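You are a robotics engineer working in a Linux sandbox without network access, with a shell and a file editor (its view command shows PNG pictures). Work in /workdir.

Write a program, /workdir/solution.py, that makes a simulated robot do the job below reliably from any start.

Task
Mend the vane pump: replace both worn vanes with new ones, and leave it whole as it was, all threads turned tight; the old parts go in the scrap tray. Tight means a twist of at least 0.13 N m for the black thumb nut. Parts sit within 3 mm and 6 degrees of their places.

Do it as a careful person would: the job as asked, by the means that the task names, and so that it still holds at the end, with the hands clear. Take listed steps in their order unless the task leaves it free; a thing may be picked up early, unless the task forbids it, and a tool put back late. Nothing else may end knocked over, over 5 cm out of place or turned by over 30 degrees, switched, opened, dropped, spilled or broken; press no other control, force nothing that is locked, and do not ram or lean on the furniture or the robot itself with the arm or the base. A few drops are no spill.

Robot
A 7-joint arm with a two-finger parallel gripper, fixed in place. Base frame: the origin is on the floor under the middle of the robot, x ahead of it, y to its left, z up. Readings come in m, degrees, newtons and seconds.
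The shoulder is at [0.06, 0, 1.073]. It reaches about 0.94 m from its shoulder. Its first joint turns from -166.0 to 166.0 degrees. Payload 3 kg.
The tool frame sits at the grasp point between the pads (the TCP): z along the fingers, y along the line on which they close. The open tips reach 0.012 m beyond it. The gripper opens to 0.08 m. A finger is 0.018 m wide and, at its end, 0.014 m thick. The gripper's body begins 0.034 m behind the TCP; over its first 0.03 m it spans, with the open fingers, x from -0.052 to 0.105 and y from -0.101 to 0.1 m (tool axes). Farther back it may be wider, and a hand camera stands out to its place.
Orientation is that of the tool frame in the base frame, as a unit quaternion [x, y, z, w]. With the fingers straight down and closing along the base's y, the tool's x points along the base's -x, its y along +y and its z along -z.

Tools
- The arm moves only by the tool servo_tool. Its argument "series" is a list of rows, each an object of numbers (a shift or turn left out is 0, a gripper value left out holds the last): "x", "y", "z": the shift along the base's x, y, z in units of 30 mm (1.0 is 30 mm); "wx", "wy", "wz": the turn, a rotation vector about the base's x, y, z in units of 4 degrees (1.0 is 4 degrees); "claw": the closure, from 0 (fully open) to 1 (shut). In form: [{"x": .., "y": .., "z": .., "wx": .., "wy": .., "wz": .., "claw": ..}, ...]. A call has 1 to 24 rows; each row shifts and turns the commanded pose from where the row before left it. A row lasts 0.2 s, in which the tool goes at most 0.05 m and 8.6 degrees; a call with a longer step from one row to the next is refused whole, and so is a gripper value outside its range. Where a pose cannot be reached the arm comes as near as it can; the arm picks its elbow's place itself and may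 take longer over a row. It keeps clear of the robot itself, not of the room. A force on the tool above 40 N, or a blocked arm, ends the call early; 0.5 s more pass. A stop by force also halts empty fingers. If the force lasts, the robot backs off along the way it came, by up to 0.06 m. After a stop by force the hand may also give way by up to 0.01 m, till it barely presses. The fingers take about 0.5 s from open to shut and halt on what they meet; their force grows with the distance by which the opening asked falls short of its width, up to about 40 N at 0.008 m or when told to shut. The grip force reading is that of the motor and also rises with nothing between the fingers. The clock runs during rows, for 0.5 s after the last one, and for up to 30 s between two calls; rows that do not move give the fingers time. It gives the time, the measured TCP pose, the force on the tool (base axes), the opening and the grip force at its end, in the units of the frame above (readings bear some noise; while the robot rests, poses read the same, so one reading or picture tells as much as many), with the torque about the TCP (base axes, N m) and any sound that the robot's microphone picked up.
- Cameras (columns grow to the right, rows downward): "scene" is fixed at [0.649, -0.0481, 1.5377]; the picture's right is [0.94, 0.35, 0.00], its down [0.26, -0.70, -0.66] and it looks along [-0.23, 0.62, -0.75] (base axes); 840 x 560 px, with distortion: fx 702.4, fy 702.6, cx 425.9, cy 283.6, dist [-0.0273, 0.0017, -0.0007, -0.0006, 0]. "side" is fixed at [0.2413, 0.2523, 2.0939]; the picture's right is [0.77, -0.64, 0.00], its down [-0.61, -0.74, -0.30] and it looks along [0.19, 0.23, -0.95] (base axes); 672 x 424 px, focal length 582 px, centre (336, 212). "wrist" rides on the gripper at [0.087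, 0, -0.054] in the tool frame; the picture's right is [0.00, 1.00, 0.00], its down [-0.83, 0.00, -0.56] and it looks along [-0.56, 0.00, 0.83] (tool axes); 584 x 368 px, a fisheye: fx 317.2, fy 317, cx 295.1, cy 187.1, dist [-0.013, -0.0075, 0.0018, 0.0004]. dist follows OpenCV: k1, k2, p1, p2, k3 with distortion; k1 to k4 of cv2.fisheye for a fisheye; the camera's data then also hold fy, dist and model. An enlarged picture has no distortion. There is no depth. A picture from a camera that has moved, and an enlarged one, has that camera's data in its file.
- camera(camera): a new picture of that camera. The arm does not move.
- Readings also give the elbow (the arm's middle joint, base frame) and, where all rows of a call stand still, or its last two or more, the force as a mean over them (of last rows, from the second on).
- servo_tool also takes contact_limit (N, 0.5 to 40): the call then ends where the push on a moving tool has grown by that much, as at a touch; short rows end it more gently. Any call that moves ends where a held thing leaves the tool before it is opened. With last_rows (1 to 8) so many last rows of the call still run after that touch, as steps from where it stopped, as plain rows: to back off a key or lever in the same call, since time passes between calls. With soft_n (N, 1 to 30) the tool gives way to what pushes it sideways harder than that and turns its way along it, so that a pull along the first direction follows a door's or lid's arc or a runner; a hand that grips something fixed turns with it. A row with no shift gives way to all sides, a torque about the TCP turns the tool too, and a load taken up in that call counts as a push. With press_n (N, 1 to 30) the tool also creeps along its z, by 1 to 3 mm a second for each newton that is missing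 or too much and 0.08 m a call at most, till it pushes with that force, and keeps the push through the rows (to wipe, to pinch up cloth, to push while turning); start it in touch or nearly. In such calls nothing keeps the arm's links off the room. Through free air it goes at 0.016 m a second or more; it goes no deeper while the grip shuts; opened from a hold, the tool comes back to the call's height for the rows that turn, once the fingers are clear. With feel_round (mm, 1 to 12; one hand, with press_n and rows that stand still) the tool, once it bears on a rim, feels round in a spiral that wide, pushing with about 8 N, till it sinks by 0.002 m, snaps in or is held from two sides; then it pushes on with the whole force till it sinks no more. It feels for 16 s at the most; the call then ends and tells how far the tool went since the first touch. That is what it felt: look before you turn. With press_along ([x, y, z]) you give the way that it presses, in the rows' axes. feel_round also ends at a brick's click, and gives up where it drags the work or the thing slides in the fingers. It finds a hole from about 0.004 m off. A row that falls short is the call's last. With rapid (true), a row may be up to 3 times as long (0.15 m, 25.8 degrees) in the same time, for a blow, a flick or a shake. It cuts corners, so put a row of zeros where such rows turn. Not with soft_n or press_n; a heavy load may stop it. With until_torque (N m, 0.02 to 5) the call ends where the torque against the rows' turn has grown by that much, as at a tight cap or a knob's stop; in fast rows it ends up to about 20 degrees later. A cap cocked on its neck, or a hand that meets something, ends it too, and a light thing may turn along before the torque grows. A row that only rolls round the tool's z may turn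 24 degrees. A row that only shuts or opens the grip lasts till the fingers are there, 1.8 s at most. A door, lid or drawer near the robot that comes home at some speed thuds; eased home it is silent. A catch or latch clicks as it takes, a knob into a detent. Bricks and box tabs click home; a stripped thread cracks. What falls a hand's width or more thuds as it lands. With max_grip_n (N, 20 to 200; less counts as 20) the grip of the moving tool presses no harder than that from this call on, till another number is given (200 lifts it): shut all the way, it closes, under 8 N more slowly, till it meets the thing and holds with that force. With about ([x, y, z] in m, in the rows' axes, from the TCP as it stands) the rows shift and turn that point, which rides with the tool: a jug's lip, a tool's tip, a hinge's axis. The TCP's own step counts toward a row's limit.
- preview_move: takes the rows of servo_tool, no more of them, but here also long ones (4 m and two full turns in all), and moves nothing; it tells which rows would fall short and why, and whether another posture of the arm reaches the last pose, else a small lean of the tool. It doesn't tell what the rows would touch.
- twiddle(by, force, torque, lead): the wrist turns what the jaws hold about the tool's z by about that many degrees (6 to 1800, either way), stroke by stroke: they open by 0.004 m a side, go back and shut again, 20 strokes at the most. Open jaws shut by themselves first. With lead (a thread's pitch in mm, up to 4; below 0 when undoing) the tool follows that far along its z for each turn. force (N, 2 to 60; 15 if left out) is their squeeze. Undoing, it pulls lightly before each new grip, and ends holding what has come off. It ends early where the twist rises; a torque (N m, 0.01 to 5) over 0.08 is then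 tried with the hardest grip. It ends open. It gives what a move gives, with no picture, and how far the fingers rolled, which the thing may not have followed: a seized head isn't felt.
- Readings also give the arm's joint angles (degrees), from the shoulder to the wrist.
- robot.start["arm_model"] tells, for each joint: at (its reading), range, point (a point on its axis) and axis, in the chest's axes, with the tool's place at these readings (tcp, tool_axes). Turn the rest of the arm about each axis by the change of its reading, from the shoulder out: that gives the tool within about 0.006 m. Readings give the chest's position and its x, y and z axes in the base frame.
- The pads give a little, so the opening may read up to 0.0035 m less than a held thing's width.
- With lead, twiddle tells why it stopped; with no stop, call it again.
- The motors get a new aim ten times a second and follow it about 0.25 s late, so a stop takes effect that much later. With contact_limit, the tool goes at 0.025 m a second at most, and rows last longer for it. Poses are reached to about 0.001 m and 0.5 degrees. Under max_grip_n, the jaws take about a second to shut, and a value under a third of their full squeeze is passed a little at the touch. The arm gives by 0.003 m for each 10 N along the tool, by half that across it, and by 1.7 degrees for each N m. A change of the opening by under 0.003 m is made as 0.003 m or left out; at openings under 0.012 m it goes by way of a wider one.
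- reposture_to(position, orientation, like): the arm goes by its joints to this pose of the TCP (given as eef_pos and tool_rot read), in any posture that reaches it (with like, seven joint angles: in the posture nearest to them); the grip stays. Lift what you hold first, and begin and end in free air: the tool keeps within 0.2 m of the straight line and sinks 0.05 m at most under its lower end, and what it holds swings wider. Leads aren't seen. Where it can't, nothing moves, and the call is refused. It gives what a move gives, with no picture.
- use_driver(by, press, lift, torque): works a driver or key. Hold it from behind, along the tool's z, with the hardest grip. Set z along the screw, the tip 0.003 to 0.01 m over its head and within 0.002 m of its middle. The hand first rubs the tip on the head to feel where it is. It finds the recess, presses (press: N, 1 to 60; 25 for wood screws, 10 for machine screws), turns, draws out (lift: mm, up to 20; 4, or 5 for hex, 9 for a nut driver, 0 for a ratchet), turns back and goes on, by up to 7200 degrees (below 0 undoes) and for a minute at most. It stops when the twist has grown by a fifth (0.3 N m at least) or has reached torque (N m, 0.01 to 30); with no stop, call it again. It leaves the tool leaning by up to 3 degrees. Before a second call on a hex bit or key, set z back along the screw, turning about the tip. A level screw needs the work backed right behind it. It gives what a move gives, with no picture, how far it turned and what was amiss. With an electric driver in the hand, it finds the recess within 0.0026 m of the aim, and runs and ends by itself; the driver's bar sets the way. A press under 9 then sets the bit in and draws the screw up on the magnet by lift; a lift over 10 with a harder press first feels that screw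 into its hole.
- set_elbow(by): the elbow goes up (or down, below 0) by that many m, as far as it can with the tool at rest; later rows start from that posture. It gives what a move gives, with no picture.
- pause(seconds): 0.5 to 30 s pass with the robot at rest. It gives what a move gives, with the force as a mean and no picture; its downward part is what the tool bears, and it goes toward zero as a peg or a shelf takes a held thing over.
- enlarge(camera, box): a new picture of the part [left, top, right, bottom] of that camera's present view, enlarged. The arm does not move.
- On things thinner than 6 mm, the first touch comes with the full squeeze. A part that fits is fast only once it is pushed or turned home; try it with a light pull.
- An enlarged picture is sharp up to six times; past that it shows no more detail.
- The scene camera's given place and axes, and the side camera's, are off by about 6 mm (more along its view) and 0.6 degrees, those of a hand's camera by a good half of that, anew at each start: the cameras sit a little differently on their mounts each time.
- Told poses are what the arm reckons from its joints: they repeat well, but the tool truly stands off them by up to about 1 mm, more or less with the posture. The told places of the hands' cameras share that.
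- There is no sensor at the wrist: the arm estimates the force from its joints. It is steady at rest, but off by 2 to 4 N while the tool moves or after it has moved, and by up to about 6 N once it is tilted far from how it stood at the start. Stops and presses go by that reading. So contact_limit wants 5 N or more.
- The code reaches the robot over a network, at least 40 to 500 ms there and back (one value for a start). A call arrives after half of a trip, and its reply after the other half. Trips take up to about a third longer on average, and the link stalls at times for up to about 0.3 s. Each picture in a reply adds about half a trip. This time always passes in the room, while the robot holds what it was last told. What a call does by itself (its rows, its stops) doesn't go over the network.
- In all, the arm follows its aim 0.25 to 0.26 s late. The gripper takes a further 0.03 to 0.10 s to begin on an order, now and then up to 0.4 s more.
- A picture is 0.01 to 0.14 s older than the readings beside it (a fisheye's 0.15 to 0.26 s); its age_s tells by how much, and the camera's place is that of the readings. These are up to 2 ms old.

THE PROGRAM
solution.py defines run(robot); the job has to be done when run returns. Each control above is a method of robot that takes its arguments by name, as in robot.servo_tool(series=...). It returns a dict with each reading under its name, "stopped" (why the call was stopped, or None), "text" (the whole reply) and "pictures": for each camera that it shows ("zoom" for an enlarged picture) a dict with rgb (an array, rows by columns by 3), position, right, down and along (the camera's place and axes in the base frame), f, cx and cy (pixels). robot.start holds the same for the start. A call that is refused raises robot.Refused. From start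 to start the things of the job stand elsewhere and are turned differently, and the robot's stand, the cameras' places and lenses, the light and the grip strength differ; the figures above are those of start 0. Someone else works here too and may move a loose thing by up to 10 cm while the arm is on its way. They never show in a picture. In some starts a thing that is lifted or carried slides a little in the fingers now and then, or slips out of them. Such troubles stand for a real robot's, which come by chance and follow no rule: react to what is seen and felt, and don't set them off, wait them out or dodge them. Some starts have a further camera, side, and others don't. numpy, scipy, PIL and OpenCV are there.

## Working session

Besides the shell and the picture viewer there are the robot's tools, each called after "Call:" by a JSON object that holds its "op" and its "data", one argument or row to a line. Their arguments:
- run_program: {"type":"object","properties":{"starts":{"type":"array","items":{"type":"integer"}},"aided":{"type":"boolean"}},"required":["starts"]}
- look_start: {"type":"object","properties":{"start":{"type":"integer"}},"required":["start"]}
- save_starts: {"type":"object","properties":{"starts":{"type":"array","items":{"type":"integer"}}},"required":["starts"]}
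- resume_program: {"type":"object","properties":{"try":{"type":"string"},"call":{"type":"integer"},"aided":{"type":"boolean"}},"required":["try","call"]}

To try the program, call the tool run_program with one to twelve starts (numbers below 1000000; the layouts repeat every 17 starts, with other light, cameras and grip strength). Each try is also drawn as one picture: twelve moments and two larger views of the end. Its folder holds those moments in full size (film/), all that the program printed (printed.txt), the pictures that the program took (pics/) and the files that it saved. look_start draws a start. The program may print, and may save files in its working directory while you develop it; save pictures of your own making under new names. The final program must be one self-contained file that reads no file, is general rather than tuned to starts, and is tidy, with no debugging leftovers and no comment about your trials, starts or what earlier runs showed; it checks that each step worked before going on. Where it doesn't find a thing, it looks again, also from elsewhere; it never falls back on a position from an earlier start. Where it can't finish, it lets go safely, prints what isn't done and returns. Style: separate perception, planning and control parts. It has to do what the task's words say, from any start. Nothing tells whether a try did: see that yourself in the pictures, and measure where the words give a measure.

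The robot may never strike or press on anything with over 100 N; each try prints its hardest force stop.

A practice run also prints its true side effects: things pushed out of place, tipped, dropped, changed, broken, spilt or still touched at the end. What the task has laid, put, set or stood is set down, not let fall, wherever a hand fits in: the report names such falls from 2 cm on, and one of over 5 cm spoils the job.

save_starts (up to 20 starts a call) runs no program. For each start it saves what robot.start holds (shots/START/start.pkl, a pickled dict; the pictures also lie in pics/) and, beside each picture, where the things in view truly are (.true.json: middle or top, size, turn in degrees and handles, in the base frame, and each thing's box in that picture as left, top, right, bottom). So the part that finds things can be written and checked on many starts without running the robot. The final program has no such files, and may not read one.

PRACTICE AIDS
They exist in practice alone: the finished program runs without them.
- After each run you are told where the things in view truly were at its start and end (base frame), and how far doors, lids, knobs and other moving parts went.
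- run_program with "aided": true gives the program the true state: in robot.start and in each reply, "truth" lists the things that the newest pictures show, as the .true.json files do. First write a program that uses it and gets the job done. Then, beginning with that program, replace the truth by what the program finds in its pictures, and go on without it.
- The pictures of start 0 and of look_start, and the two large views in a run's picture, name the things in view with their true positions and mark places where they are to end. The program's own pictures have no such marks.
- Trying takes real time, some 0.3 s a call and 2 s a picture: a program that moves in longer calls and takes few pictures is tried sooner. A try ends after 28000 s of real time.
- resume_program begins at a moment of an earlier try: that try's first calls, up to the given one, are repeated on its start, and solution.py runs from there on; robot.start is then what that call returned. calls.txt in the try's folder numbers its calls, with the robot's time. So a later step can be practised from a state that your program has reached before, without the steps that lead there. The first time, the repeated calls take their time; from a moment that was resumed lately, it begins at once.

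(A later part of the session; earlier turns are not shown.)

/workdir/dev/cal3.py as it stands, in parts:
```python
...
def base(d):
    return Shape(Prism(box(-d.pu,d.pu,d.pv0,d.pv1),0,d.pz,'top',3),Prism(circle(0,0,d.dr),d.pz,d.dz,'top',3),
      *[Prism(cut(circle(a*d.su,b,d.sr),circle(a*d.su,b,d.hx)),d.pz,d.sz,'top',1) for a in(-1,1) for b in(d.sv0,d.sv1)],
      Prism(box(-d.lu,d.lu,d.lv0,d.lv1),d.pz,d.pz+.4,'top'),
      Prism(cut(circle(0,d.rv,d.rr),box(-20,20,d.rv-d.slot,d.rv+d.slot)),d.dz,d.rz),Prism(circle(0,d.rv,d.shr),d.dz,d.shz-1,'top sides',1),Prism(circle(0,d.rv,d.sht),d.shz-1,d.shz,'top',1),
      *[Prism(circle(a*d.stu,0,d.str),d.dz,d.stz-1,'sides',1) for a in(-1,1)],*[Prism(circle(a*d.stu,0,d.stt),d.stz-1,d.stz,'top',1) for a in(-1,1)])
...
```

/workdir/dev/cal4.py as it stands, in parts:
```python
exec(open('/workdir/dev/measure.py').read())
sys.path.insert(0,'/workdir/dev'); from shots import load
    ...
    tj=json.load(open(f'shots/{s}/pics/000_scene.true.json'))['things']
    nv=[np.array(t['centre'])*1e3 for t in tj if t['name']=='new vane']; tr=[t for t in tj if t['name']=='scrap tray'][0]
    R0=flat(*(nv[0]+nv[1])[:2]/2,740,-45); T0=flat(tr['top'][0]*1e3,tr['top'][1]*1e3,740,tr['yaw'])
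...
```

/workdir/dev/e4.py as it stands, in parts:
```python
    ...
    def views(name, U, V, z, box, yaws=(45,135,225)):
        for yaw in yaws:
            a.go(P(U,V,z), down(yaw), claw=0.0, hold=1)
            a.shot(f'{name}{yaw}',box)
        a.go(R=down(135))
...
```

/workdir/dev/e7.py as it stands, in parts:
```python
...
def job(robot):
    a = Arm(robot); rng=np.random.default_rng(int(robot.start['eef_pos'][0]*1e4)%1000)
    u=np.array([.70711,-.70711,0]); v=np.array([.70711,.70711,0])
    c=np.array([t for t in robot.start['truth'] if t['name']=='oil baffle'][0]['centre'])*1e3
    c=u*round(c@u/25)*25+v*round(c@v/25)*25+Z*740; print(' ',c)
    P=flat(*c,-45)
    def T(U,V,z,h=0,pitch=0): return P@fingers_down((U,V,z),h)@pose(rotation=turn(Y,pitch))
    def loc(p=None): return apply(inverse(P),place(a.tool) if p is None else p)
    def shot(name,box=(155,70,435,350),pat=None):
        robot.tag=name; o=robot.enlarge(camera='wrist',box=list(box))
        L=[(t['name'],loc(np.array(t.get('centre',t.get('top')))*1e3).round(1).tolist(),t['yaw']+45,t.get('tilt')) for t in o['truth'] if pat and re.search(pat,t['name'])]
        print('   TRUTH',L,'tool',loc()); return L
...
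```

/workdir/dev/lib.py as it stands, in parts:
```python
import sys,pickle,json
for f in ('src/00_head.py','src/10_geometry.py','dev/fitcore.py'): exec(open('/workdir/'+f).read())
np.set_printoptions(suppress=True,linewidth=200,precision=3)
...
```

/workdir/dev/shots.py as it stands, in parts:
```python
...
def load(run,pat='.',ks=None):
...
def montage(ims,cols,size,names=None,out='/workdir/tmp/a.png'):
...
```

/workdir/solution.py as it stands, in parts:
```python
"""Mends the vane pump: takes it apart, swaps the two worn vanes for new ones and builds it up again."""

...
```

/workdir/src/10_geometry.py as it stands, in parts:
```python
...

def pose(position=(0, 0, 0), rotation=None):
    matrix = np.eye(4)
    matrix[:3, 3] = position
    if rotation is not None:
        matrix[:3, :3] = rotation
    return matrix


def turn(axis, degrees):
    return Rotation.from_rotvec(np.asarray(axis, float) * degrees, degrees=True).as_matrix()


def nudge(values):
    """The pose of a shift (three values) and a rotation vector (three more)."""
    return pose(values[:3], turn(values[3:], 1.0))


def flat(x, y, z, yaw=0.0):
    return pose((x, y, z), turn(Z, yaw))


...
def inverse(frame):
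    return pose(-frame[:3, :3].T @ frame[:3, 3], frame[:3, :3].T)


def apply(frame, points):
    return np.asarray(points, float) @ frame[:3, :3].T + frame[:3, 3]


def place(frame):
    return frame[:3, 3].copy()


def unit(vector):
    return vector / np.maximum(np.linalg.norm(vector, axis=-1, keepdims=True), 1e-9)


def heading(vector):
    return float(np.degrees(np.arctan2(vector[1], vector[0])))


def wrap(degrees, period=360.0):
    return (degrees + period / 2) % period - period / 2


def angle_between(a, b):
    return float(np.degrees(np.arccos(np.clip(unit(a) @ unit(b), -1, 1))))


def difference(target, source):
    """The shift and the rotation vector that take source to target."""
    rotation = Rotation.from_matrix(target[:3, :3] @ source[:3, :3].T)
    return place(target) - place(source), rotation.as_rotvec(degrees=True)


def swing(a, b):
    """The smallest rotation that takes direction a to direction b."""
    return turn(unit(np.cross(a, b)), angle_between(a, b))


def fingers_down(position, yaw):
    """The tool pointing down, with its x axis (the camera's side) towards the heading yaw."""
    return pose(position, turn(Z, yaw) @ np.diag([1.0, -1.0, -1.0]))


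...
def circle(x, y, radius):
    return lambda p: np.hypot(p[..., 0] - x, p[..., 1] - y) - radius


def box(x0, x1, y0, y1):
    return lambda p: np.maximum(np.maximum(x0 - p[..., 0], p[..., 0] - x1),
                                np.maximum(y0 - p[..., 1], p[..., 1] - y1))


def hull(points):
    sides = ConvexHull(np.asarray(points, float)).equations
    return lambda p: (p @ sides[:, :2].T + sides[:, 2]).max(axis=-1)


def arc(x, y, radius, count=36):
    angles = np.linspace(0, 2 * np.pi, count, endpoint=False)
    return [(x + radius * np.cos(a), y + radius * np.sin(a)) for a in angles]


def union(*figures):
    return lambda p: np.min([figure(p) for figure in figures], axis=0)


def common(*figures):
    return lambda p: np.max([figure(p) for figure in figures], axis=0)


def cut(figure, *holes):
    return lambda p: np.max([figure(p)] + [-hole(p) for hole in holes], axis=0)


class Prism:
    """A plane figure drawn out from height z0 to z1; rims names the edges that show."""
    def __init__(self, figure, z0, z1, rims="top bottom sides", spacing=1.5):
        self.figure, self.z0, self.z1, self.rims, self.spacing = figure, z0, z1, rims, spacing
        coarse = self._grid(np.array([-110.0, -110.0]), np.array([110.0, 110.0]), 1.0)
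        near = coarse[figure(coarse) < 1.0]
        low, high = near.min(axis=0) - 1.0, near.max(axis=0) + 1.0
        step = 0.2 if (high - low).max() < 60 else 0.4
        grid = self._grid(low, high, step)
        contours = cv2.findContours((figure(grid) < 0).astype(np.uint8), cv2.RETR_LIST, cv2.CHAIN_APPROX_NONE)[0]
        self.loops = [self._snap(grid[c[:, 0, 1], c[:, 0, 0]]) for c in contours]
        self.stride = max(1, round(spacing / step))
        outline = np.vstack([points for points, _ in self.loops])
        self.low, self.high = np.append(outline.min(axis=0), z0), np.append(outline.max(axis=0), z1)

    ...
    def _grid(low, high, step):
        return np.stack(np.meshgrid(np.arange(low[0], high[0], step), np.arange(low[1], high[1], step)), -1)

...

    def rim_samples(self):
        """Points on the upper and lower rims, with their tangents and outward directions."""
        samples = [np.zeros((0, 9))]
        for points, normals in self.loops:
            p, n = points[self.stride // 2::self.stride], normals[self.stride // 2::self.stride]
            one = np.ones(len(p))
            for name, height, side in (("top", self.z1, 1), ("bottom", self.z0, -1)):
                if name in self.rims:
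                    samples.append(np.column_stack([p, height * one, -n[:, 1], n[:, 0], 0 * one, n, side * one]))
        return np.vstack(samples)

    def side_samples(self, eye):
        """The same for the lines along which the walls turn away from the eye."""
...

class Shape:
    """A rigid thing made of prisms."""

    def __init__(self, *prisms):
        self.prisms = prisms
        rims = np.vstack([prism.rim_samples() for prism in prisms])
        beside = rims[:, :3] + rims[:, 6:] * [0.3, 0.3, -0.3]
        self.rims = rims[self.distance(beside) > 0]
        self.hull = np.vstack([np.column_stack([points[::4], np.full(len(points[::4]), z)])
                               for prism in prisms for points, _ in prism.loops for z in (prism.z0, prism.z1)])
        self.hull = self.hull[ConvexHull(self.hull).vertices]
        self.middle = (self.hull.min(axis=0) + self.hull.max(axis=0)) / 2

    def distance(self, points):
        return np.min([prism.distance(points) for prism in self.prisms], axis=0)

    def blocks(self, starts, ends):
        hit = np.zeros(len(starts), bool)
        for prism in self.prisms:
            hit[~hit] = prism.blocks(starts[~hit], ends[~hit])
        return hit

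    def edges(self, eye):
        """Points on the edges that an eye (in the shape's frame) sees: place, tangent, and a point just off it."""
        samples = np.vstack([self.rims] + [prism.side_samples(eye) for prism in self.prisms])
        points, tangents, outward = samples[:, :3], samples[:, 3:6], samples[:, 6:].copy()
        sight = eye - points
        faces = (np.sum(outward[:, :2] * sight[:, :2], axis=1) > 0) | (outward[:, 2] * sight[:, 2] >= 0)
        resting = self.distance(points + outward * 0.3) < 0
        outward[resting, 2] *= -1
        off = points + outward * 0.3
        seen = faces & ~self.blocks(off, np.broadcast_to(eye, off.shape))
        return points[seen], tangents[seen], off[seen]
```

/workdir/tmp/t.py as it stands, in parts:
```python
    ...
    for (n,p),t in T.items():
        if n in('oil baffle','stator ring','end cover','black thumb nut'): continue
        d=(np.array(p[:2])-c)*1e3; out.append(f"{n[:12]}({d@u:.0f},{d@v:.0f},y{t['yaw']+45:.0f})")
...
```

```bash
cd /workdir && python - <<'E'
s=open('src/10_geometry.py').read()
s=s.replace('''    """The smallest rotation that takes direction a to direction b."""
    return turn(unit(np.cross(a, b)), angle_between(a, b))
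''','''    """The smallest rotation that takes direction a to direction b."""
    axis = np.cross(a, b)
    if np.linalg.norm(axis) < 1e-6:
        axis = np.cross(a, [0.6, 0.8, 0.0])
    return turn(unit(axis), angle_between(a, b))
''')
s=s.replace('''def union(*figures):''','''def rounded_box(half_x, half_y, radius):
    return hull([point for x in (-1, 1) for y in (-1, 1)
                 for point in arc(x * (half_x - radius), y * (half_y - radius), radius)])


def union(*figures):''')
s=s.replace('''    def rim_samples(self):''','''    def surface(self, spacing):
        """Points all over the prism's faces."""
        grid = self._grid(self.low + spacing / 3, self.high, spacing).reshape(-1, 2)
        face = grid[self.figure(grid) < 0]
        wall = np.vstack([points[::max(1, int(spacing / self.step))] for points, _ in self.loops])
        heights = np.linspace(self.z0, self.z1, 2 + int((self.z1 - self.z0) / spacing))
        layers = [(face, self.z0), (face, self.z1)] + [(wall, z) for z in heights]
        return np.vstack([np.column_stack([points, np.full(len(points), z)]) for points, z in layers])

    def rim_samples(self):''')
s=s.replace('''        step = 0.2 if (high - low).max() < 60 else 0.4
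        grid = self._grid(low, high, step)''','''        self.step = 0.2 if (high - low).max() < 60 else 0.4
        grid = self._grid(low, high, self.step)''').replace("round(spacing / step))","round(spacing / self.step))")
a=s.index('class Shape:')
s=s[:a]+'''class Shape:
    """A rigid thing made of prisms."""

    SIDES = unit(np.random.default_rng(0).normal(size=(400, 3))).astype(np.float32)

    def __init__(self, *prisms):
        self.prisms = prisms
        rims = np.vstack([prism.rim_samples() for prism in prisms])
        self.rims = rims[self.distance(rims[:, :3] + rims[:, 6:] * [0.3, 0.3, -0.3]) > 0]
        self.skin = self.surface(1.2)
        self.hull = self.skin[ConvexHull(self.skin).vertices]
        self.radius = np.linalg.norm(self.hull, axis=1).max()
        self.spread_points = farthest(self.skin, 60)
        inside = np.random.default_rng(0).uniform(self.hull.min(axis=0), self.hull.max(axis=0), (2000, 3))
        self.inside = inside[self.distance(inside) < -0.5][:32]
        self._outlines = np.full((len(self.SIDES), 64, 6), np.nan, np.float32)

    def surface(self, spacing):
        points = np.vstack([prism.surface(spacing) for prism in self.prisms])
        return points[self.distance(points) > -0.3]

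    def distance(self, points):
        return np.min([prism.distance(points) for prism in self.prisms], axis=0)

    def blocks(self, starts, ends):
        hit = np.zeros(len(starts), bool)
        for prism in self.prisms:
            hit[~hit] = prism.blocks(starts[~hit], ends[~hit])
        return hit

    def edges(self, eye):
        """Points (and their tangents) on the edges that an eye, given in the shape's frame, sees."""
        samples = np.vstack([self.rims] + [prism.side_samples(eye) for prism in self.prisms])
        points, outward = samples[:, :3], samples[:, 6:].copy()
        sight = eye - points
        faces = (np.sum(outward[:, :2] * sight[:, :2], axis=1) > 0) | (outward[:, 2] * sight[:, 2] >= 0)
        outward[self.distance(points + outward * 0.3) < 0, 2] *= -1
        off = points + outward * 0.3
        return samples[faces & ~self.blocks(off, np.broadcast_to(eye, off.shape)), :6]

    def outlines(self, eyes):
        """A few such points for each of many eyes, taken from the nearest of a fixed set of sides."""
        sides = (eyes @ self.SIDES.T).argmax(axis=1)
        for side in np.unique(sides[np.isnan(self._outlines[sides, 0, 0])]):
            edges = self.edges(self.SIDES[side] * (150.0 + self.radius))
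            self._outlines[side] = edges[np.linspace(0, len(edges) - 1, self._outlines.shape[1]).astype(int)]
        return self._outlines[sides]
'''
s=s.replace('''def fingers_down(position, yaw):''','''def farthest(points, count):
    """So many of the points, spread evenly."""
    chosen, distances = [], np.linalg.norm(points, axis=1)
    for _ in range(count):
        chosen.append(points[distances.argmax()])
        distances = np.minimum(distances, np.linalg.norm(points - chosen[-1], axis=1))
    return np.array(chosen)


def fingers_down(position, yaw):''')
open('src/10_geometry.py','w').write(s)
E
cat > src/00_head.py <<'E'
"""Mends the vane pump: takes it apart, swaps the two worn vanes for new ones and builds it up again."""

from functools import cached_property
from itertools import product

import cv2
import numpy as np
from scipy.spatial import ConvexHull
from scipy.spatial.transform import Rotation
E
cat > src/20_models.py <<'E'


# ======================================================================================
# Models: the shapes and colours of the things, and where they are held.
# The work frame has its origin on the bench under the pump's middle, x along the line of
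# the two studs and the pump's label towards -y. A loose part's origin is in its middle.
# ======================================================================================

STUD_X, STUD_TOP, ROTOR_Y, TRAY_FLOOR = 42.0, 68.5, -11.5, 4.0


def colour(red=(-0.2, 0.2), blue=(-0.25, 0.25), bright=(0, 300)):
    """A test for pixels that are given as log(red / green), log(blue / green) and brightness."""
    low, high = np.array([red, blue, bright]).T
    return lambda pixels: ((pixels >= low) & (pixels <= high)).all(axis=-1)


def either(*tests):
    return lambda pixels: np.any([test(pixels) for test in tests], axis=0)


MAT = colour(red=(-1.0, -0.2), bright=(25, 300))
BRASS = colour(red=(-0.15, 0.4), blue=(-3.0, -0.5))
ORANGE = colour(red=(0.36, 1.0), blue=(-1.3, -0.35))
RED = colour(red=(0.7, 3.0), blue=(-0.35, 0.5))
WHITE = colour(bright=(115, 300))
BRIGHT_STEEL = colour(bright=(60, 300))
DARK_STEEL = either(colour(bright=(0, 150)), colour(red=(-1.0, 0.2), bright=(0, 75)))
BLACK = either(colour(red=(-0.2, 0.6), blue=(-0.4, 0.4), bright=(0, 78)), colour(red=(-1.0, 0.6), bright=(0, 42)))

HOLES = [circle(side * STUD_X, 0, 3.25) for side in (-1, 1)]
FLANGE = union(common(circle(0, 0, 32), box(-60, 60, -29.6, 29.6)), box(-STUD_X, STUD_X, -7, 7),
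               circle(STUD_X, 0, 9), circle(-STUD_X, 0, 9))


def base_prisms():
    """The plate with its screws and label, and the disc."""
    screws = [Prism(cut(circle(x, y, 4.6), circle(x, y, 2.2)), 6, 10, "top") for x in (-66, 66) for y in (-66, 52)]
    return [Prism(box(-75, 75, -75, 60.4), 0, 6, "top", 3), Prism(box(-35, 35, -72.3, -61.2), 6, 6.4, "top"),
            Prism(circle(0, 0, 56.4), 6, 16, "top", 3), *screws]


def rotor_prisms():
    """The slotted rotor, its shaft and the studs."""
    return [Prism(cut(circle(0, ROTOR_Y, 14), box(-20, 20, ROTOR_Y - 2.25, ROTOR_Y + 2.25)), 16, 45.7),
            Prism(circle(0, ROTOR_Y, 3.8), 16, 57.6, "top sides"),
            *[Prism(circle(side * STUD_X, 0, 3), 16, STUD_TOP, "sides") for side in (-1, 1)]]


def ring_prisms(z=0.0):
    return [Prism(cut(FLANGE, circle(0, 0, 26), *HOLES), z - 15, z + 15)]


def cover_prisms(z=0.0):
    return [Prism(cut(FLANGE, *HOLES), z - 9, z - 1), Prism(circle(0, ROTOR_Y, 10), z - 1, z + 8.6)]


def baffle_prisms(z=0.0):
    prisms = [Prism(box(-22, 22, -23, 23), z + 5, z + 7, "top sides")]
    for side in (-1, 1):
        ear = hull(arc(side * STUD_X, 0, 9) + [(side * 22, -23), (side * 22, 23)])
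        prisms += [Prism(cut(ear, *HOLES), z - 7, z - 5),
                   Prism(box(side * 21 - 1, side * 21 + 1, -23, 23), z - 7, z + 5, "sides")]
    return prisms


def nut_prisms(x=0.0, z=0.0):
    return [Prism(cut(circle(x, 0, 7.4), circle(x, 0, 3.2)), z - 12, z + 3, spacing=1),
            Prism(cut(circle(x, 0, 11), circle(x, 0, 3.2)), z + 3, z + 12, spacing=1)]


class Kind:
    """What is known of a sort of thing.

    ups are the directions of the thing that may point up when it rests, alike the turns that leave it
    as it is. grip is the tool's pose and the width between the pads with which it is fitted; pinches
    are the places (point, closing direction, width) where it can be picked up however it lies.
    """

    def __init__(self, name, prisms, tint=None, ups=(Z,), alike=(), grip=None, pinches=()):
        self.name, self.shape, self.tint, self.ups = name, Shape(*prisms), tint, ups
        self.alike = [np.eye(4)] + [pose(rotation=turn(axis, degrees)) for axis, degrees in alike]
        self.round = len(alike) > 3
        self.grip, self.pinches = grip, pinches


HALF_TURNS = [(X, 180), (Y, 180), (Z, 180)]
RING_Z, COVER_Z, BAFFLE_Z, NUT_Z, VANE_Z = 31.0, 55.0, 61.0, 68.0, 30.5

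NUT = Kind("thumb nut", nut_prisms(), BLACK, (Z, X, X, -Z), [(Z, degrees) for degrees in range(30, 360, 30)],
           (fingers_down((0, 0, 14.5), 0), 22.0), [((0, 0, 7.5), Y, 22.0)])
BAFFLE = Kind("oil baffle", baffle_prisms(), BRASS, (Z, Z, -Z, Y), [(Z, 180)],
              (fingers_down((0, 0, 7.5), 0), 46.0), [((0, 0, 6), Y, 46.0), ((21, 0, 0), Y, 46.0)])
COVER = Kind("end cover", cover_prisms(), BRIGHT_STEEL, (Z, Z, -Z), [],
             (fingers_down((0, 0, 4.5), 0), 59.2),
             [((0, 0, -5), Y, 59.2), ((0, ROTOR_Y, 4), X, 20.0), ((0, ROTOR_Y, 4), Y, 20.0),
              ((0, 22, -5), Z, 8.0), ((STUD_X, 0, -5), Y, 18.0), ((-STUD_X, 0, -5), Y, 18.0)])
RING = Kind("stator ring", ring_prisms(), DARK_STEEL, (Z, Z, Z, Y), HALF_TURNS,
            (fingers_down((0, 0, 7), 0), 59.2),
            [((0, 0, 4), Y, 59.2), ((0, 25, 0), Z, 30.0), ((STUD_X, 0, 5), Y, 18.0)])
WORN_VANE, NEW_VANE = [
    Kind(name, [Prism(box(-8.5, 8.5, -2, 2), -14.5, 14.5, spacing=1)], tint, (Z, Y, Y, X), HALF_TURNS,
         (fingers_down((11.2, 0, 12.8), 0), 4.0),
         [((0, 0, 8), Y, 4.0), ((3, 0, 0), Y, 4.0), ((0, 0, 8), X, 17.0), ((0, 0, 0), Z, 29.0)])
    for name, tint in (("worn vane", BLACK), ("new vane", ORANGE))]
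TRAY = Kind("scrap tray", [Prism(cut(rounded_box(64.5, 49, 9.5), rounded_box(61.5, 46, 6.5)), -12, 12, spacing=3),
                           Prism(rounded_box(62, 46.5, 7), -12, TRAY_FLOOR - 12, "")], RED, alike=[(Z, 180)])
RACK = Kind("vane rack", [Prism(box(-48, 48, -20, 20), -7, -3, "top"), Prism(box(-48, 48, 2.4, 12), -3, 7),
                          Prism(box(-48, 48, -12, -2.4), -3, 7)], WHITE, alike=[(Z, 180)])
BASE = Kind("pump body", base_prisms() + rotor_prisms())
WHOLE_PUMP = Kind("pump", base_prisms() + ring_prisms(RING_Z) + cover_prisms(COVER_Z) + baffle_prisms(BAFFLE_Z)
                  + nut_prisms(STUD_X, NUT_Z) + nut_prisms(-STUD_X, NUT_Z))


class Hand:
    """Points on the gripper's surface, in the tool frame."""

    PAD = np.array([(x, 0.0, z) for x in np.arange(-8, 8.1, 1.0) for z in np.arange(-7, 11.6, 1.0)])
    _ALONG_X = pose(rotation=np.array([[0, 0, 1], [1, 0, 0], [0, 1, 0]]))
    _ALONG_Y = pose(rotation=np.array([[1, 0, 0], [0, 0, -1], [0, 1, 0]]))
    _FINGER = Prism(hull([(0, 12), (14, 12), (15, -6), (27, -40), (12, -40), (0, -8)]), -9, 9)
    _FINGER_POINTS = {fine: apply(_frame, _prism.surface(spacing)) for fine, spacing, _frame, _prism
                      in ((True, 1.2, _ALONG_X, _FINGER), (False, 3.0, _ALONG_X, _FINGER))}
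    BODY = np.vstack([
        Prism(box(-32, 32, -101, 101), -110, -34).surface(12.0),
        Prism(circle(0, 0, 55), -260, -110).surface(20.0),
        apply(_ALONG_Y, Prism(hull([(-52, -44), (-32, -34), (32, -34), (96, -48), (106, -61), (106, -105),
                                    (-52, -105)]), -45, 45).surface(10.0))])

    @classmethod
    def fingers(cls, gap, fine=False):
        one = cls._FINGER_POINTS[fine] + Y * gap / 2
        return np.vstack([one, one * [1, -1, 1]])
E
cat > src/30_vision.py <<'E'


# ======================================================================================
# Perception, first part: fitting models to pictures
# ======================================================================================

class View:
    """A pinhole picture and the camera's pose in the work frame."""

    WAYS = 8

    def __init__(self, picture, frame):
        self.frame = frame
        self.f, self.centre = float(picture["f"]), np.array([picture["cx"], picture["cy"]], np.float32)
        rgb = picture["rgb"].astype(np.float32) + 4.0
        self.size = np.array(rgb.shape[1::-1])
        self.tone = cv2.GaussianBlur(np.sqrt(rgb), (0, 0), 0.9)
        red, green, blue = np.moveaxis(self.tone ** 2, 2, 0)
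        self.colours = np.dstack([np.log(red / green), np.log(blue / green), np.max([red, green, blue], axis=0)])
        self._masks = {}
        self._cell = max(2, round(self.f / 60))
        self.hide_behind(np.zeros((0, 3)))

    def mask(self, tint):
        if tint not in self._masks:
            self._masks[tint] = tint(self.colours)
        return self._masks[tint]

    def project(self, points):
        """The pixels of points that are given in the camera's frame."""
        return self.f * points[..., :2] / np.maximum(points[..., 2:], 1.0) + self.centre

    def pixels(self, points):
        """The rows and columns of such points, and whether they lie in the picture."""
        exact = self.project(points) + 0.5
        inside = (exact[..., 0] > 3) & (exact[..., 0] < self.size[0] - 3)
        inside &= (exact[..., 1] > 3) & (exact[..., 1] < self.size[1] - 3) & (points[..., 2] > 20)
        return (exact[..., 1] * inside).astype(np.int32), (exact[..., 0] * inside).astype(np.int32), inside

    def visible(self, points):
        """The same, and whether nothing known stands in front of them."""
        rows, columns, inside = self.pixels(points)
        return rows, columns, inside & (points[..., 2] < self._depth[rows // self._cell, columns // self._cell] + 4)

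    def hide_behind(self, surface):
        """Takes note of the surfaces (points in the work frame) that may hide what is looked for."""
        points = apply(inverse(self.frame), surface)
        rows, columns, inside = self.pixels(points)
        depth = np.full(self.size[::-1] // self._cell + 1, 1e5, np.float32)
        np.minimum.at(depth, (rows[inside] // self._cell, columns[inside] // self._cell), points[inside, 2])
        self._depth = cv2.morphologyEx(depth, cv2.MORPH_OPEN, np.ones((3, 3), np.uint8))

    def ray(self, pixel):
        return self.frame[:3, :3] @ unit(np.append((pixel - self.centre) / self.f, 1.0))

    def on_level(self, pixel, height):
        ray = self.ray(pixel)
        return place(self.frame) + ray * (height - self.frame[2, 3]) / ray[2]

    def blobs(self, tint, least):
        """The middles of the patches of a colour that have at least so many pixels, largest first."""
        _, _, stats, middles = cv2.connectedComponentsWithStats(self.mask(tint).astype(np.uint8))
        areas = stats[1:, cv2.CC_STAT_AREA]
        return [middles[1 + i] for i in np.argsort(-areas) if areas[i] >= least]

    @cached_property
    def edge_distances(self):
        """For each of several directions, every pixel's distance from the nearest edge that runs that way."""
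        across, down = cv2.Sobel(self.tone, cv2.CV_32F, 1, 0) / 8, cv2.Sobel(self.tone, cv2.CV_32F, 0, 1) / 8
        channel = np.hypot(across, down).argmax(axis=2)[..., None]
        across, down = [np.take_along_axis(slope, channel, 2)[..., 0] for slope in (across, down)]
        least = 1000 * max(0.05, 2.2 * np.median(np.hypot(across, down)))
        edges = cv2.Canny((1000 * across).astype(np.int16), (1000 * down).astype(np.int16), least, 1.6 * least,
                          L2gradient=True) > 0
        ways = np.arctan2(across, -down) * self.WAYS / np.pi
        return np.array([cv2.distanceTransform((~edges | (np.abs(wrap(ways - way, self.WAYS)) > 0.9)).astype(np.uint8),
                                               cv2.DIST_L2, 3) for way in range(self.WAYS)])

    def find_edges(self, pixels, normals, reach):
        """How far along its normal the likeliest edge lies from each pixel, and how strong it is."""
        steps = np.arange(-reach - 1.5, reach + 1.51, 0.5)
        profile = 0.0
        for aside in (-2.4, -1.2, 0.0, 1.2, 2.4):
            at = (pixels + normals[:, ::-1] * [aside, -aside])[:, None] + normals[:, None] * steps[:, None]
            profile = profile + cv2.remap(self.tone, at.astype(np.float32), None, cv2.INTER_LINEAR,
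                                          borderMode=cv2.BORDER_REPLICATE) / 5
        slopes = np.linalg.norm(profile[:, 3:] - profile[:, :-3], axis=2) / 1.5
        before, here, after = slopes[:, :-2], slopes[:, 1:-1], slopes[:, 2:]
        offsets = ((steps[3:] + steps[:-3]) / 2)[1:-1]
        strengths = here * (here >= before) * (here > after)
        best = (strengths / (strengths + 0.25) * np.exp(-(offsets / reach) ** 2)).argmax(axis=1)
        chosen = np.arange(len(pixels)), best
        bend = np.minimum((before - 2 * here + after)[chosen], -1e-6)
        return offsets[best] + np.clip(0.25 * (before - after)[chosen] / bend, -0.25, 0.25), strengths[chosen]


def agreement(kind, view, poses, tolerance, edges=None):
    """How well each of many poses agrees with a view, from 0 to 1, given a tolerance in mm."""
    local = (inverse(view.frame) @ poses).astype(np.float32)
    turns, shifts = local[:, :3, :3].transpose(0, 2, 1), local[:, None, :3, 3]
    if edges is None:
        edges = kind.shape.outlines(-(shifts @ local[:, :3, :3])[:, 0])
    points, tangents = edges[..., :3] @ turns + shifts, edges[..., 3:] @ turns
    along = tangents[..., :2] * points[..., 2:] - points[..., :2] * tangents[..., 2:]
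    ways = np.rint(np.arctan2(along[..., 1], along[..., 0]) * (View.WAYS / np.pi)).astype(np.int32)
    rows, columns, seen = view.visible(points)
    slack = 1.0 + tolerance * view.f / np.maximum(points[..., 2], 1.0)
    hits, chance = [np.exp(-(view.edge_distances[(ways + by) % View.WAYS, rows, columns] / slack) ** 2)
                    for by in (0, View.WAYS // 2)]
    score = np.sum(hits * (1 - 0.4 * chance) * seen, axis=1) / (0.8 * seen.sum(axis=1) + 0.2 * seen.shape[1])
    if kind.tint:
        rows, columns, seen = view.visible(kind.shape.inside.astype(np.float32) @ turns + shifts)
        share = (np.sum(view.mask(kind.tint)[rows, columns] & seen, axis=1) + 0.5) / (seen.sum(axis=1) + 1.0)
        score *= np.minimum(0.15 + 1.1 * share, 1.0)
    return score


def match(kind, views, poses, tolerance):
    """The agreement of each of many poses with all the views."""
    batches = np.array_split(poses, 1 + len(poses) // 2000)
    return np.concatenate([np.mean([agreement(kind, view, batch, tolerance) for view in views], axis=0)
                           for batch in batches])


def score(kind, views, frame):
    """The agreement of a single pose, taken closely."""
    return float(np.mean([agreement(kind, view, frame[None], 0.6,
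                                    kind.shape.edges(place(inverse(frame) @ view.frame))[None]) for view in views]))


def distinct(kind, poses, scores, count, apart):
    """The best of the poses that lie so many mm apart from each other."""
    order = np.argsort(-scores)[:3000]
    marks = (np.eye(3)[2 if kind.round else 0:] * kind.shape.radius / 2) @ poses[order, :3, :3].transpose(0, 2, 1)
    marks = np.hstack([poses[order, :3, 3], marks.reshape(len(order), -1)])
    chosen, free = [], np.ones(len(order), bool)
    while free.any() and len(chosen) < count:
        chosen.append(free.argmax())
        free &= np.linalg.norm(marks - marks[chosen[-1]], axis=1) > apart
    return poses[order[chosen]]


def jitter(poses, changes):
    """The poses, each shifted and turned about its own origin by a row of six changes."""
    moved = poses.copy()
    moved[:, :3, 3] += changes[:, :3]
    moved[:, :3, :3] = Rotation.from_rotvec(changes[:, 3:], degrees=True).as_matrix() @ poses[:, :3, :3]
    return moved


def climb(kind, views, guesses, freedom, count, coarse=4.0):
    """Improves the most promising of many guesses by random steps, and gives the best few results."""
    random = np.random.default_rng(len(guesses))
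    steps = np.array(freedom) * np.repeat([0.6, 45.0 / kind.shape.radius], 3)
    poses = distinct(kind, guesses, match(kind, views, guesses, coarse), 120, 1.5 * coarse)
    for tolerance in np.geomspace(coarse, 1.0, 12):
        changes = random.normal(size=(len(poses), 30, 6)) * random.uniform(0.2, 1.0, (30, 1)) * steps * tolerance
        changes[:, 0] = 0
        tries = jitter(np.repeat(poses, 30, axis=0), changes.reshape(-1, 6))
        scores = match(kind, views, tries, tolerance).reshape(-1, 30)
        poses = tries.reshape(-1, 30, 4, 4)[np.arange(len(poses)), scores.argmax(axis=1)]
    return distinct(kind, poses, scores.max(axis=1), count, 4.0)


def fit_edges(shape, views, frames, spread, reaches):
    """Finds the values for which frames(values), the shape's pose in each camera, lays its edges on those seen.

    spread tells how far each value is expected to lie from zero, reaches how far (mm) each round looks.
    """
    spread = np.array(spread, float)
    values = np.zeros(len(spread))
    for reach in reaches:
        slopes, errors = [np.diag(1 / spread)], [-values / spread]
        varied = zip(*[frames(values + step) for step in 0.01 * np.eye(len(values))])
        for view, frame, others in zip(views, frames(values), varied):
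            edges = shape.edges(place(inverse(frame)))
            edges = edges[view.visible(apply(frame, edges[:, :3]))[2]]
            if len(edges) < 8:
                continue
            points = apply(frame, edges[:, :3])
            pixels, scale = view.project(points), view.f / np.median(points[:, 2])
            normals = unit(view.project(apply(frame, edges[:, :3] + 0.1 * edges[:, 3:])) - pixels)[:, ::-1] * [-1, 1]
            offsets, strengths = view.find_edges(pixels, normals, 1.0 + reach * scale)
            weights = strengths / (strengths + 0.15) / np.hypot(1.0, offsets / (0.3 + 0.3 * reach * scale))
            weights *= (strengths > 0.05) * 40.0 / (scale * np.sqrt(len(edges)))
            moves = [np.sum((view.project(apply(other, edges[:, :3])) - pixels) * normals, axis=1) for other in others]
            slopes.append(np.transpose(moves) / 0.01 * weights[:, None])
            errors.append(offsets * weights)
        values = values + np.linalg.lstsq(np.vstack(slopes), np.concatenate(errors), rcond=None)[0]
    return values


def refine(kind, views, frame, spread, reaches=(3, 2, 1.5, 1, 0.7, 0.5)):
    """The pose near frame that fits the views best; spread is how far it may shift and turn."""
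    def moved(values):
        return jitter(frame[None], values[None])[0]

    return moved(fit_edges(kind.shape, views, lambda values: [inverse(view.frame) @ moved(values) for view in views],
                           spread, reaches))


def camera_pose(picture):
    axes = Rotation.from_matrix(np.column_stack([picture["right"], picture["down"], picture["along"]]))
    return pose(1000.0 * np.array(picture["position"]), axes.as_matrix())


def spot_pump(view, heights):
    """Looks for the whole pump under every brass patch of a view; gives its best pose and the score."""
    guesses = [flat(*view.on_level(middle, height + BAFFLE_Z + 4) - Z * (BAFFLE_Z + 4), yaw)
               for middle in view.blobs(BRASS, 30)[:12] for height in heights for yaw in range(0, 360, 6)]
    if not guesses:
        return None, 0.0
    poses = [refine(WHOLE_PUMP, [view], frame, [10, 10, 30, 0.01, 0.01, 5])
             for frame in climb(WHOLE_PUMP, [view], np.array(guesses), [1, 1, 1, 0, 0, 1], 6, coarse=6.0)]
    return max(((frame, score(WHOLE_PUMP, [view], frame)) for frame in poses), key=lambda found: found[1])


def calibrate(views, pump):
    """Fits the pump's pose and the error of the hand camera's told pose to views from several sides."""
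    def frames(values):
        return [inverse(view.frame @ nudge(values[6:])) @ pump @ nudge(values[:6]) for view in views]

    values = fit_edges(WHOLE_PUMP.shape, views, frames, [8, 8, 8, 0.05, 0.05, 2, 3, 3, 3, 0.4, 0.4, 0.4],
                       (6, 5, 4, 3, 2, 1.5, 1, 0.7, 0.5, 0.5))
    return pump @ nudge(values[:6]), nudge(values[6:])
E
cat > dev/lib2.py <<'E'
import sys,pickle,json,glob,time
for f in sorted(glob.glob('/workdir/src/*.py')): exec(compile(open(f).read(),f,'exec'))
sys.path.insert(0,'/workdir/dev'); from shots import load,montage
np.set_printoptions(suppress=True,linewidth=200,precision=2)
U_=np.array([.70711,-.70711,0]); V_=np.array([.70711,.70711,0])
def true_pump(s):
    tj=json.load(open(f'/workdir/shots/{s%17}/pics/000_scene.true.json'))['things']
    c=np.array([t for t in tj if t['name']=='oil baffle'][0]['centre'])*1e3
    return flat(*(U_*round(c@U_/25)*25+V_*round(c@V_/25)*25+Z*740),-45)
def draw(rgb,view,items,scale=1):
    im=cv2.resize(np.ascontiguousarray(rgb[...,::-1]),None,fx=scale,fy=scale,interpolation=cv2.INTER_CUBIC)
    for k,(kind,T) in enumerate(items):
        L=inverse(view.frame)@T; p=apply(L,kind.shape.edges(place(inverse(L)))[:,:3]); p=p[view.visible(p)[2]]
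        for q in view.project(p): cv2.circle(im,tuple(int(round(x)) for x in ((q+.5)*scale-.5)*8),8,[(0,0,255),(255,0,255),(0,255,0)][k%3],-1,cv2.LINE_AA,3)
    return im
E
cat > tmp/t1.py <<'E'
import time; t=time.time()
exec(open('/workdir/dev/lib2.py').read()); print('load',time.time()-t)
for s in range(17):
    P=pickle.load(open(f'shots/{s}/start.pkl','rb'))['pictures']
    for cam in P:
        if cam=='wrist' or (cam=='side' and s>5): continue
        t=time.time(); v=View(P[cam],camera_pose(P[cam])); F,sc=spot_pump(v,np.arange(620,900,20))
        d=inverse(true_pump(s))@F; print(s,cam,place(d),round(heading(d[:3,0]),1),round(sc,2),'flip',round(score(WHOLE_PUMP,[v],refine(WHOLE_PUMP,[v],F@flat(0,0,0,180),[10,10,30,.01,.01,5])),2),round(time.time()-t,1))
E
python tmp/t1.py
```

```text
load 0.9985442161560059
0 scene [-6.41 -1.68  0.48] -0.2 0.74 flip 0.63 2.0
0 side [ 0.8  -7.62  7.15] 0.0 0.65 flip 0.55 1.3
1 scene [-4.28  5.03 11.5 ] 0.3 0.69 flip 0.58 1.3
1 side [ 3.52 -7.26  6.08] 0.1 0.67 flip 0.57 1.1
2 scene [-1.32 -7.    5.22] -0.2 0.68 flip 0.57 1.1
2 side [-12.5    0.8   -0.72] 0.2 0.69 flip 0.58 1.1
3 scene [ -1.11  -0.14 -11.33] 0.3 0.74 flip 0.6 1.2
3 side [ 1.    0.28 12.12] 0.3 0.69 flip 0.57 1.1
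4 scene [-1.75 -2.49  1.52] 0.1 0.73 flip 0.63 1.7
4 side [ 3.13 -0.08  5.6 ] -0.0 0.68 flip 0.56 1.1
5 scene [ 8.44  2.51 13.8 ] 1.0 0.66 flip 0.55 1.2
5 side [-6.15 -9.79  8.84] 0.2 0.68 flip 0.56 1.1
6 scene [-1.27  1.93 -6.79] 0.9 0.65 flip 0.58 1.2
7 scene [-1.    0.43  7.84] 0.5 0.74 flip 0.62 1.2
8 scene [-8.46 -9.76 -3.35] 0.5 0.66 flip 0.56 1.1
9 scene [-3.48 -6.83  9.22] -0.3 0.7 flip 0.6 1.1
10 scene [ 3.64  2.48 -0.56] -0.0 0.66 flip 0.59 1.2
11 scene [-0.89  1.01 -5.47] 0.1 0.71 flip 0.58 1.2
12 scene [-6.92  5.99 -9.33] 0.3 0.75 flip 0.62 1.2
13 scene [ 4.08 -4.25 -2.9 ] 0.1 0.73 flip 0.61 1.2
14 scene [ 9.34 -0.47 -8.59] -1.1 0.64 flip 0.55 1.1
15 scene [  0.85   8.64 -15.34] 0.2 0.73 flip 0.6 1.2
16 scene [ 0.92 -8.54  5.47] 0.2 0.69 flip 0.58 1.2
```

```bash
cd /workdir && cat > tmp/t2.py <<'E'
exec(open('/workdir/dev/lib2.py').read())
rng=np.random.default_rng(0); out={}
for s in (0,1,2,4,10,11,13,17):
    L=load(f'010_start{s}','whole'); P=true_pump(s)
    V=[View(e['pic'],inverse(P)@camera_pose(e['pic'])) for e in L]
    t=time.time()
    G0=flat(*rng.normal(0,8,3),rng.normal(0,1))
    g=jitter(np.repeat(G0[None],3000,0),rng.normal(size=(3000,6))*[10,10,12,0,0,1.5])
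    G=climb(WHOLE_PUMP,V,g,[1,1,1,0,0,1],1)[0]
    F,C=calibrate(V,G)
    for v in V: v.frame=v.frame@C
    tool=pose(1e3*np.array(L[0]['pos']),Rotation.from_quat(L[0]['rot']).as_matrix())
    print(s,place(G),'->',place(F),difference(F,np.eye(4))[1],'corr',*difference(C,np.eye(4)),'mount',place(inverse(tool)@camera_pose(L[0]['pic'])@C),[round(score(WHOLE_PUMP,[v],F),2) for v in V],'flip',round(score(WHOLE_PUMP,V,refine(WHOLE_PUMP,V,F@flat(0,0,0,180),[3,3,3,.01,.01,2])),2),round(time.time()-t,1))
    out[s]=(P@F,C)
pickle.dump(out,open('tmp/cal010.pkl','wb')); print(L[1]['rot'],L[1]['pos'])
montage([draw(e['pic']['rgb'],v,[(WHOLE_PUMP,F)]) for e,v in zip(L,V)][:2],2,584)
E
python tmp/t2.py
```

```text
0 [-0.88  2.29  1.07] -> [-0.82  0.19 -1.32] [-0.03 -0.01 -0.11] corr [ 1.92 -1.12  2.29] [0.25 0.12 0.19] mount [ 85.12   1.12 -50.43] [0.86, 0.84, 0.83, 0.85] flip 0.7 2.8
1 [ 0.42 -0.96  1.46] -> [ 0.77 -0.12 -0.47] [ 0.   -0.   -0.03] corr [-0.54 -1.59  4.76] [-0.19 -0.12 -0.02] mount [ 85.94   0.35 -48.03] [0.87, 0.86, 0.86, 0.87] flip 0.72 2.5
2 [-1.26 -2.13  1.  ] -> [-0.48 -0.9  -0.38] [-0.02  0.   -0.16] corr [-1.91 -0.84 -0.59] [ 0.08 -0.09  0.27] mount [ 87.73  -0.89 -53.  ] [0.87, 0.86, 0.84, 0.87] flip 0.71 2.6
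4 [-1.1  -2.34  7.22] -> [-0.75 -0.82  2.02] [-0.01  0.03 -0.68] corr [-3.8  -4.47 -3.51] [-0.26  0.15  0.47] mount [ 91.53  -2.58 -53.19] [0.74, 0.59, 0.37, 0.62] flip 0.5 2.9
10 [-3.66 -6.17 -4.2 ] -> [-4.02 -4.76 -0.63] [ 0.01 -0.02 -0.32] corr [ 0.72  0.98 -0.01] [-0.78 -0.25  0.21] mount [ 86.14   1.27 -52.69] [0.27, 0.84, 0.51, 0.22] flip 0.38 2.6
11 [ 0.89  0.53 -5.29] -> [-0.77 -1.3  -1.28] [-0.05 -0.   -0.18] corr [ 3.36  1.73 -6.73] [-0.34 -0.27  0.13] mount [ 88.06   4.13 -59.42] [0.86, 0.84, 0.85, 0.84] flip 0.7 2.6
13 [-2.21 -2.18 -5.56] -> [-0.7  -0.4  -2.06] [0.02 0.02 0.3 ] corr [-3.16 -0.32 -4.86] [-0.2   0.22 -0.05] mount [ 88.58  -2.98 -56.69] [0.86, 0.58, 0.84, 0.84] flip 0.67 2.5
17 [ 0.2   0.9  -0.76] -> [-0.68  1.19 -0.12] [-0.   -0.01 -0.09] corr [0.17 1.1  3.14] [0.07 0.08 0.13] mount [ 83.1   -0.35 -51.02] [0.86, 0.84, 0.85, 0.84] flip 0.7 2.7
[-0.378, 0.909, 0.067, 0.162] [0.4537, 0.5239, 0.8791]
```

View /workdir/tmp/a.png

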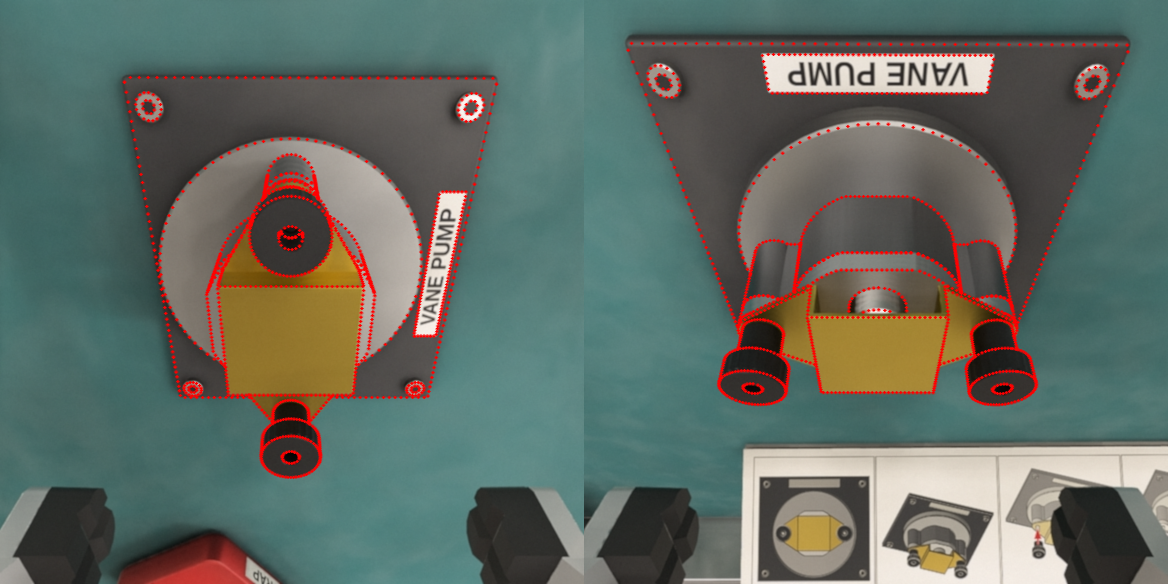

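```bash
cd /workdir && python - <<'E'
s=open('src/30_vision.py').read()
a=s.index('def calibrate(')
s=s[:a]+'''def calibrate(views, guess):
    """Fits the pump's pose, and the error of the hand camera's told pose, to views from several sides."""
    changes = np.random.default_rng(0).normal(size=(4000, 6)) * [12, 12, 14, 0, 0, 2]
    guesses = jitter(np.array([guess, guess @ flat(0, 0, 0, 180)] * 2000), changes)
    alone = [refine(WHOLE_PUMP, [view], climb(WHOLE_PUMP, [view], guesses, [1, 1, 1, 0, 0, 1], 1)[0],
                    [5, 5, 5, 0.01, 0.01, 2]) for view in views]
    relations = np.vstack([np.hstack([np.eye(3), -view.frame[:3, :3]]) for view in views] + [0.1 * np.eye(6)[3:]])
    rough = np.linalg.lstsq(relations, np.concatenate([*map(place, alone), np.zeros(3)]), rcond=None)[0]
    pump = flat(*rough[:3], heading(np.sum([frame[:3, 0] for frame in alone], axis=0)))

    def frames(values):
        return [inverse(view.frame @ pose(rough[3:]) @ nudge(values[6:])) @ pump @ nudge(values[:6]) for view in views]

    values = fit_edges(WHOLE_PUMP.shape, views, frames, [4, 4, 4, 0.02, 0.02, 2, 4, 4, 4, 0.4, 0.4, 0.4],
                       (3, 3, 2, 1.5, 1, 0.7, 0.5, 0.5))
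    return pump @ nudge(values[:6]), pose(rough[3:]) @ nudge(values[6:])
'''
open('src/30_vision.py','w').write(s)
s=open('tmp/t2.py').read()
s=s.replace('''    g=jitter(np.repeat(G0[None],3000,0),rng.normal(size=(3000,6))*[10,10,12,0,0,1.5])
    G=climb(WHOLE_PUMP,V,g,[1,1,1,0,0,1],1)[0]
''','    G=G0@flat(0,0,0,180*(s%2))\n')
open('tmp/t2.py','w').write(s)
E
python tmp/t2.py; for s in 0 2 4 10 11 13 17; do echo $s $(grep -E "^   (touch|nut grip|grip|squeeze)" runs/010_start$s/log.txt | head -8 | tr -s ' ' | sed 's/STOP//' | tr '\n' ' ' | cut -c1-250); grep "   PART ring" runs/010_start$s/log.txt | cut -c1-70 | tr '\n' ' ' | tr -s ' '; echo; done
```

```text
0 [ 1.01 -1.06  5.12] -> [-0.83  0.21 -1.32] [-0.01 -0.   -0.14] corr [ 2.02 -1.15  2.3 ] [0.24 0.08 0.2 ] mount [ 85.14   1.23 -50.41] [0.86, 0.84, 0.83, 0.85] flip 0.7 3.6
1 [-4.29  2.89 10.43] -> [ 0.77 -0.13 -0.49] [ 0.    0.   -0.03] corr [-0.55 -1.62  4.79] [-0.2  -0.11 -0.03] mount [ 85.95   0.34 -47.99] [0.87, 0.85, 0.86, 0.87] flip 0.71 3.1
2 [ -5.63 -10.12  -4.99] -> [-0.48 -0.89 -0.38] [-0.    0.   -0.16] corr [-1.88 -0.84 -0.58] [ 0.08 -0.09  0.26] mount [ 87.73  -0.86 -53.  ] [0.88, 0.86, 0.84, 0.87] flip 0.71 3.1
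4 [-18.6   -1.75  -9.97] -> [-0.41 -0.03 -0.44] [ 0.   -0.    0.14] corr [-5.4  -4.97 -4.36] [ 0.14  0.32 -0.07] mount [ 92.42  -4.18 -53.62] [0.85, 0.83, 0.84, 0.82] flip 0.7 2.9
10 [-4.35 -2.53  3.29] -> [-1.37 -1.   -1.36] [-0.   -0.   -0.28] corr [-1.75  5.34  4.47] [ 0.23 -0.34  0.18] mount [ 80.02  -1.21 -51.44] [0.87, 0.86, 0.87, 0.85] flip 0.71 2.9
11 [-1.03 10.93 -5.32] -> [-0.77 -1.27 -1.24] [-0.01 -0.   -0.21] corr [ 3.5   1.76 -6.76] [-0.34 -0.32  0.14] mount [ 88.05   4.27 -59.46] [0.86, 0.84, 0.85, 0.84] flip 0.7 2.9
13 [ 7.23  0.75 -5.95] -> [-0.73 -0.01 -0.44] [ 0.   -0.    0.09] corr [-3.35  0.4  -6.25] [-0.19  0.15  0.17] mount [ 88.77  -3.16 -58.25] [0.85, 0.83, 0.83, 0.84] flip 0.7 2.9
17 [-3.66  1.76 -8.08] -> [-0.69  1.19 -0.14] [-0.  -0.  -0.1] corr [0.18 1.08 3.17] [0.06 0.08 0.14] mount [ 83.1   -0.34 -50.98] [0.86, 0.84, 0.85, 0.84] flip 0.7 2.9
[-0.378, 0.909, 0.067, 0.162] [0.4537, 0.5239, 0.8791]
0 touch [130.4 20.22 26. ] touch [189.94 20.5 24. ] grip [-0.77 -0.5 68.3 ] touch [ -20.22 -149.91 14.4 ] grip [ 0.01 -0.43 59.6 ] touch [ 99.92 -150.41 13.6 ] grip [ 0.01 -0.29 37.9 ] touch [190.43 -70.65 21.9 ]
 PART ring -1.4 -0.5 0 [-0.56 -0.29 38.2 ] t 5.199999999999989 PART ring 0.6 -0.4 0 [-0.28 0.13 38.1 ] t 8.199999999999989 PART ring -1.3 -0.4 1 [-0.49 -0.22 38.2 ] t 13.600000000000023 PART ring -1.4 0.6 0 [-0.7 -0.29 37.9 ] t 10.600000000000023 
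2 touch [130.45 20.15 27.6 ] touch [190.42 19.86 25.8 ] grip [ 0.13 0.13 68.6 ] touch [ -19.52 -148.92 14.4 ] grip [-0.5 -0.08 59.6 ] touch [ 99.76 -149.98 13.6 ] grip [-0.08 0.06 37.8 ] touch [190.2 -71.14 21.8 ]
 PART ring 0.2 -0.4 0 [ 0.28 0.28 37.8 ] t 8.799999999999955 PART ring 0.4 -0.1 0 [ 0.42 0.42 37.7 ] t 5.0 PART ring -0.3 0.5 1 [ 0.28 0.13 37.6 ] t 14.699999999999932 PART ring 0.1 0.2 0 [ 0.56 -0.01 37.4 ] t 10.199999999999932 
4 touch [129.83 19.65 26.4 ] touch [189.8 20.5 26.9] grip [ 0.5 0.35 68.8 ] touch [ -19.93 -148.92 14.8 ] grip [-0.06 0.21 59.1 ] touch [ 99.71 -150.48 12.9 ] grip [ 0.15 0.28 38.3 ] touch [189.94 -70.15 22.4 ]

10 touch [130.39 19.86 26.4 ] touch [189.72 19.79 25.3 ] grip [ 0.57 0.06 69.1 ] touch [ -18.95 -149.98 15.1 ] grip [ 0.21 -0.29 59.4 ] touch [ 99.84 -150.41 13.5 ] grip [-0.35 -0.15 37.9 ] touch [190.07 -69.66 21.6 ]
 PART ring 0.8 1.1 0 [-1.27 -0.22 38.3 ] t 9.399999999999977 PART ring -1.1 0.2 0 [-1.06 0.13 38. ] t 8.399999999999977 PART ring -0.1 0.8 1 [-0.85 0.21 37.9 ] t 9.400000000000034 PART ring -0.1 -0.4 0 [-1.2 -0.01 37.6 ] t 8.300000000000011 
11 touch [129.54 19.8 24.7 ] touch [190.21 19.94 27.3 ] grip [ 0.14 0.28 68.9 ] touch [ -19.73 -148.99 14.7 ] grip [ 0.21 0.07 59.4 ] touch [ 100.2 -150.4 13.4] grip [ 0.21 -0.21 38. ] touch [189.58 -70.64 22.2 ]
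 PART ring 0.6 2.1 1 [-2.26 -0.14 35. ] t 28.0 PART ring -1.2 -0.3 0 [-1.7 -0.14 35.2 ] t 7.199999999999989 PART ring 0.3 0.2 1 [-1.98 -0.14 35. ] t 14.600000000000023 PART ring 0.4 -0.1 1 [-1.56 0.14 34.5 ] t 14.799999999999955 
13 touch [130.25 19.58 25.2 ] touch [189.93 20.71 26.8 ] grip [ 0.07 -0.29 68.5 ] touch [ -20.01 -149.63 14.3 ] grip [-0.14 -0.36 59.5 ] touch [ 99.91 -150.9 13.3 ] grip [ 0.35 0.13 37.7 ] touch [190.57 -70.01 21.7 ]
 PART ring -0.8 -0.9 0 [-0.14 0.21 37.9 ] t 9.600000000000023 PART ring -1.5 0.5 1 [ 0. 0.21 37.9 ] t 12.699999999999989 PART ring 0.5 -0.3 0 [-0.14 -0.22 34.9 ] t 22.200000000000045 PART ring 0.5 1.3 1 [-0.42 -0.08 36. ] t 19.200000000000045 
17 touch [129.76 20.29 26.6 ] touch [189.37 20.5 26.7 ] grip [ 0.22 -0.08 69. ] touch [ -20. -149.42 14.7 ] grip [ 0.29 -0.15 59.5 ] touch [ 100.35 -149.84 13.3 ] grip [-0.35 0.06 37.8 ] touch [189.87 -70.22 21.9 ]
 PART ring 0.0 0.7 0 [-0.13 0.28 37.9 ] t 8.099999999999966 PART ring -0.6 -1.0 0 [-0.56 0.13 37.7 ] t 8.199999999999989 PART ring -0.3 -0.7 0 [-0.28 0.28 37.2 ] t 8.5 PART ring 1.1 0.9 0 [-0.13 0.28 37. ] t 9.799999999999955 
```

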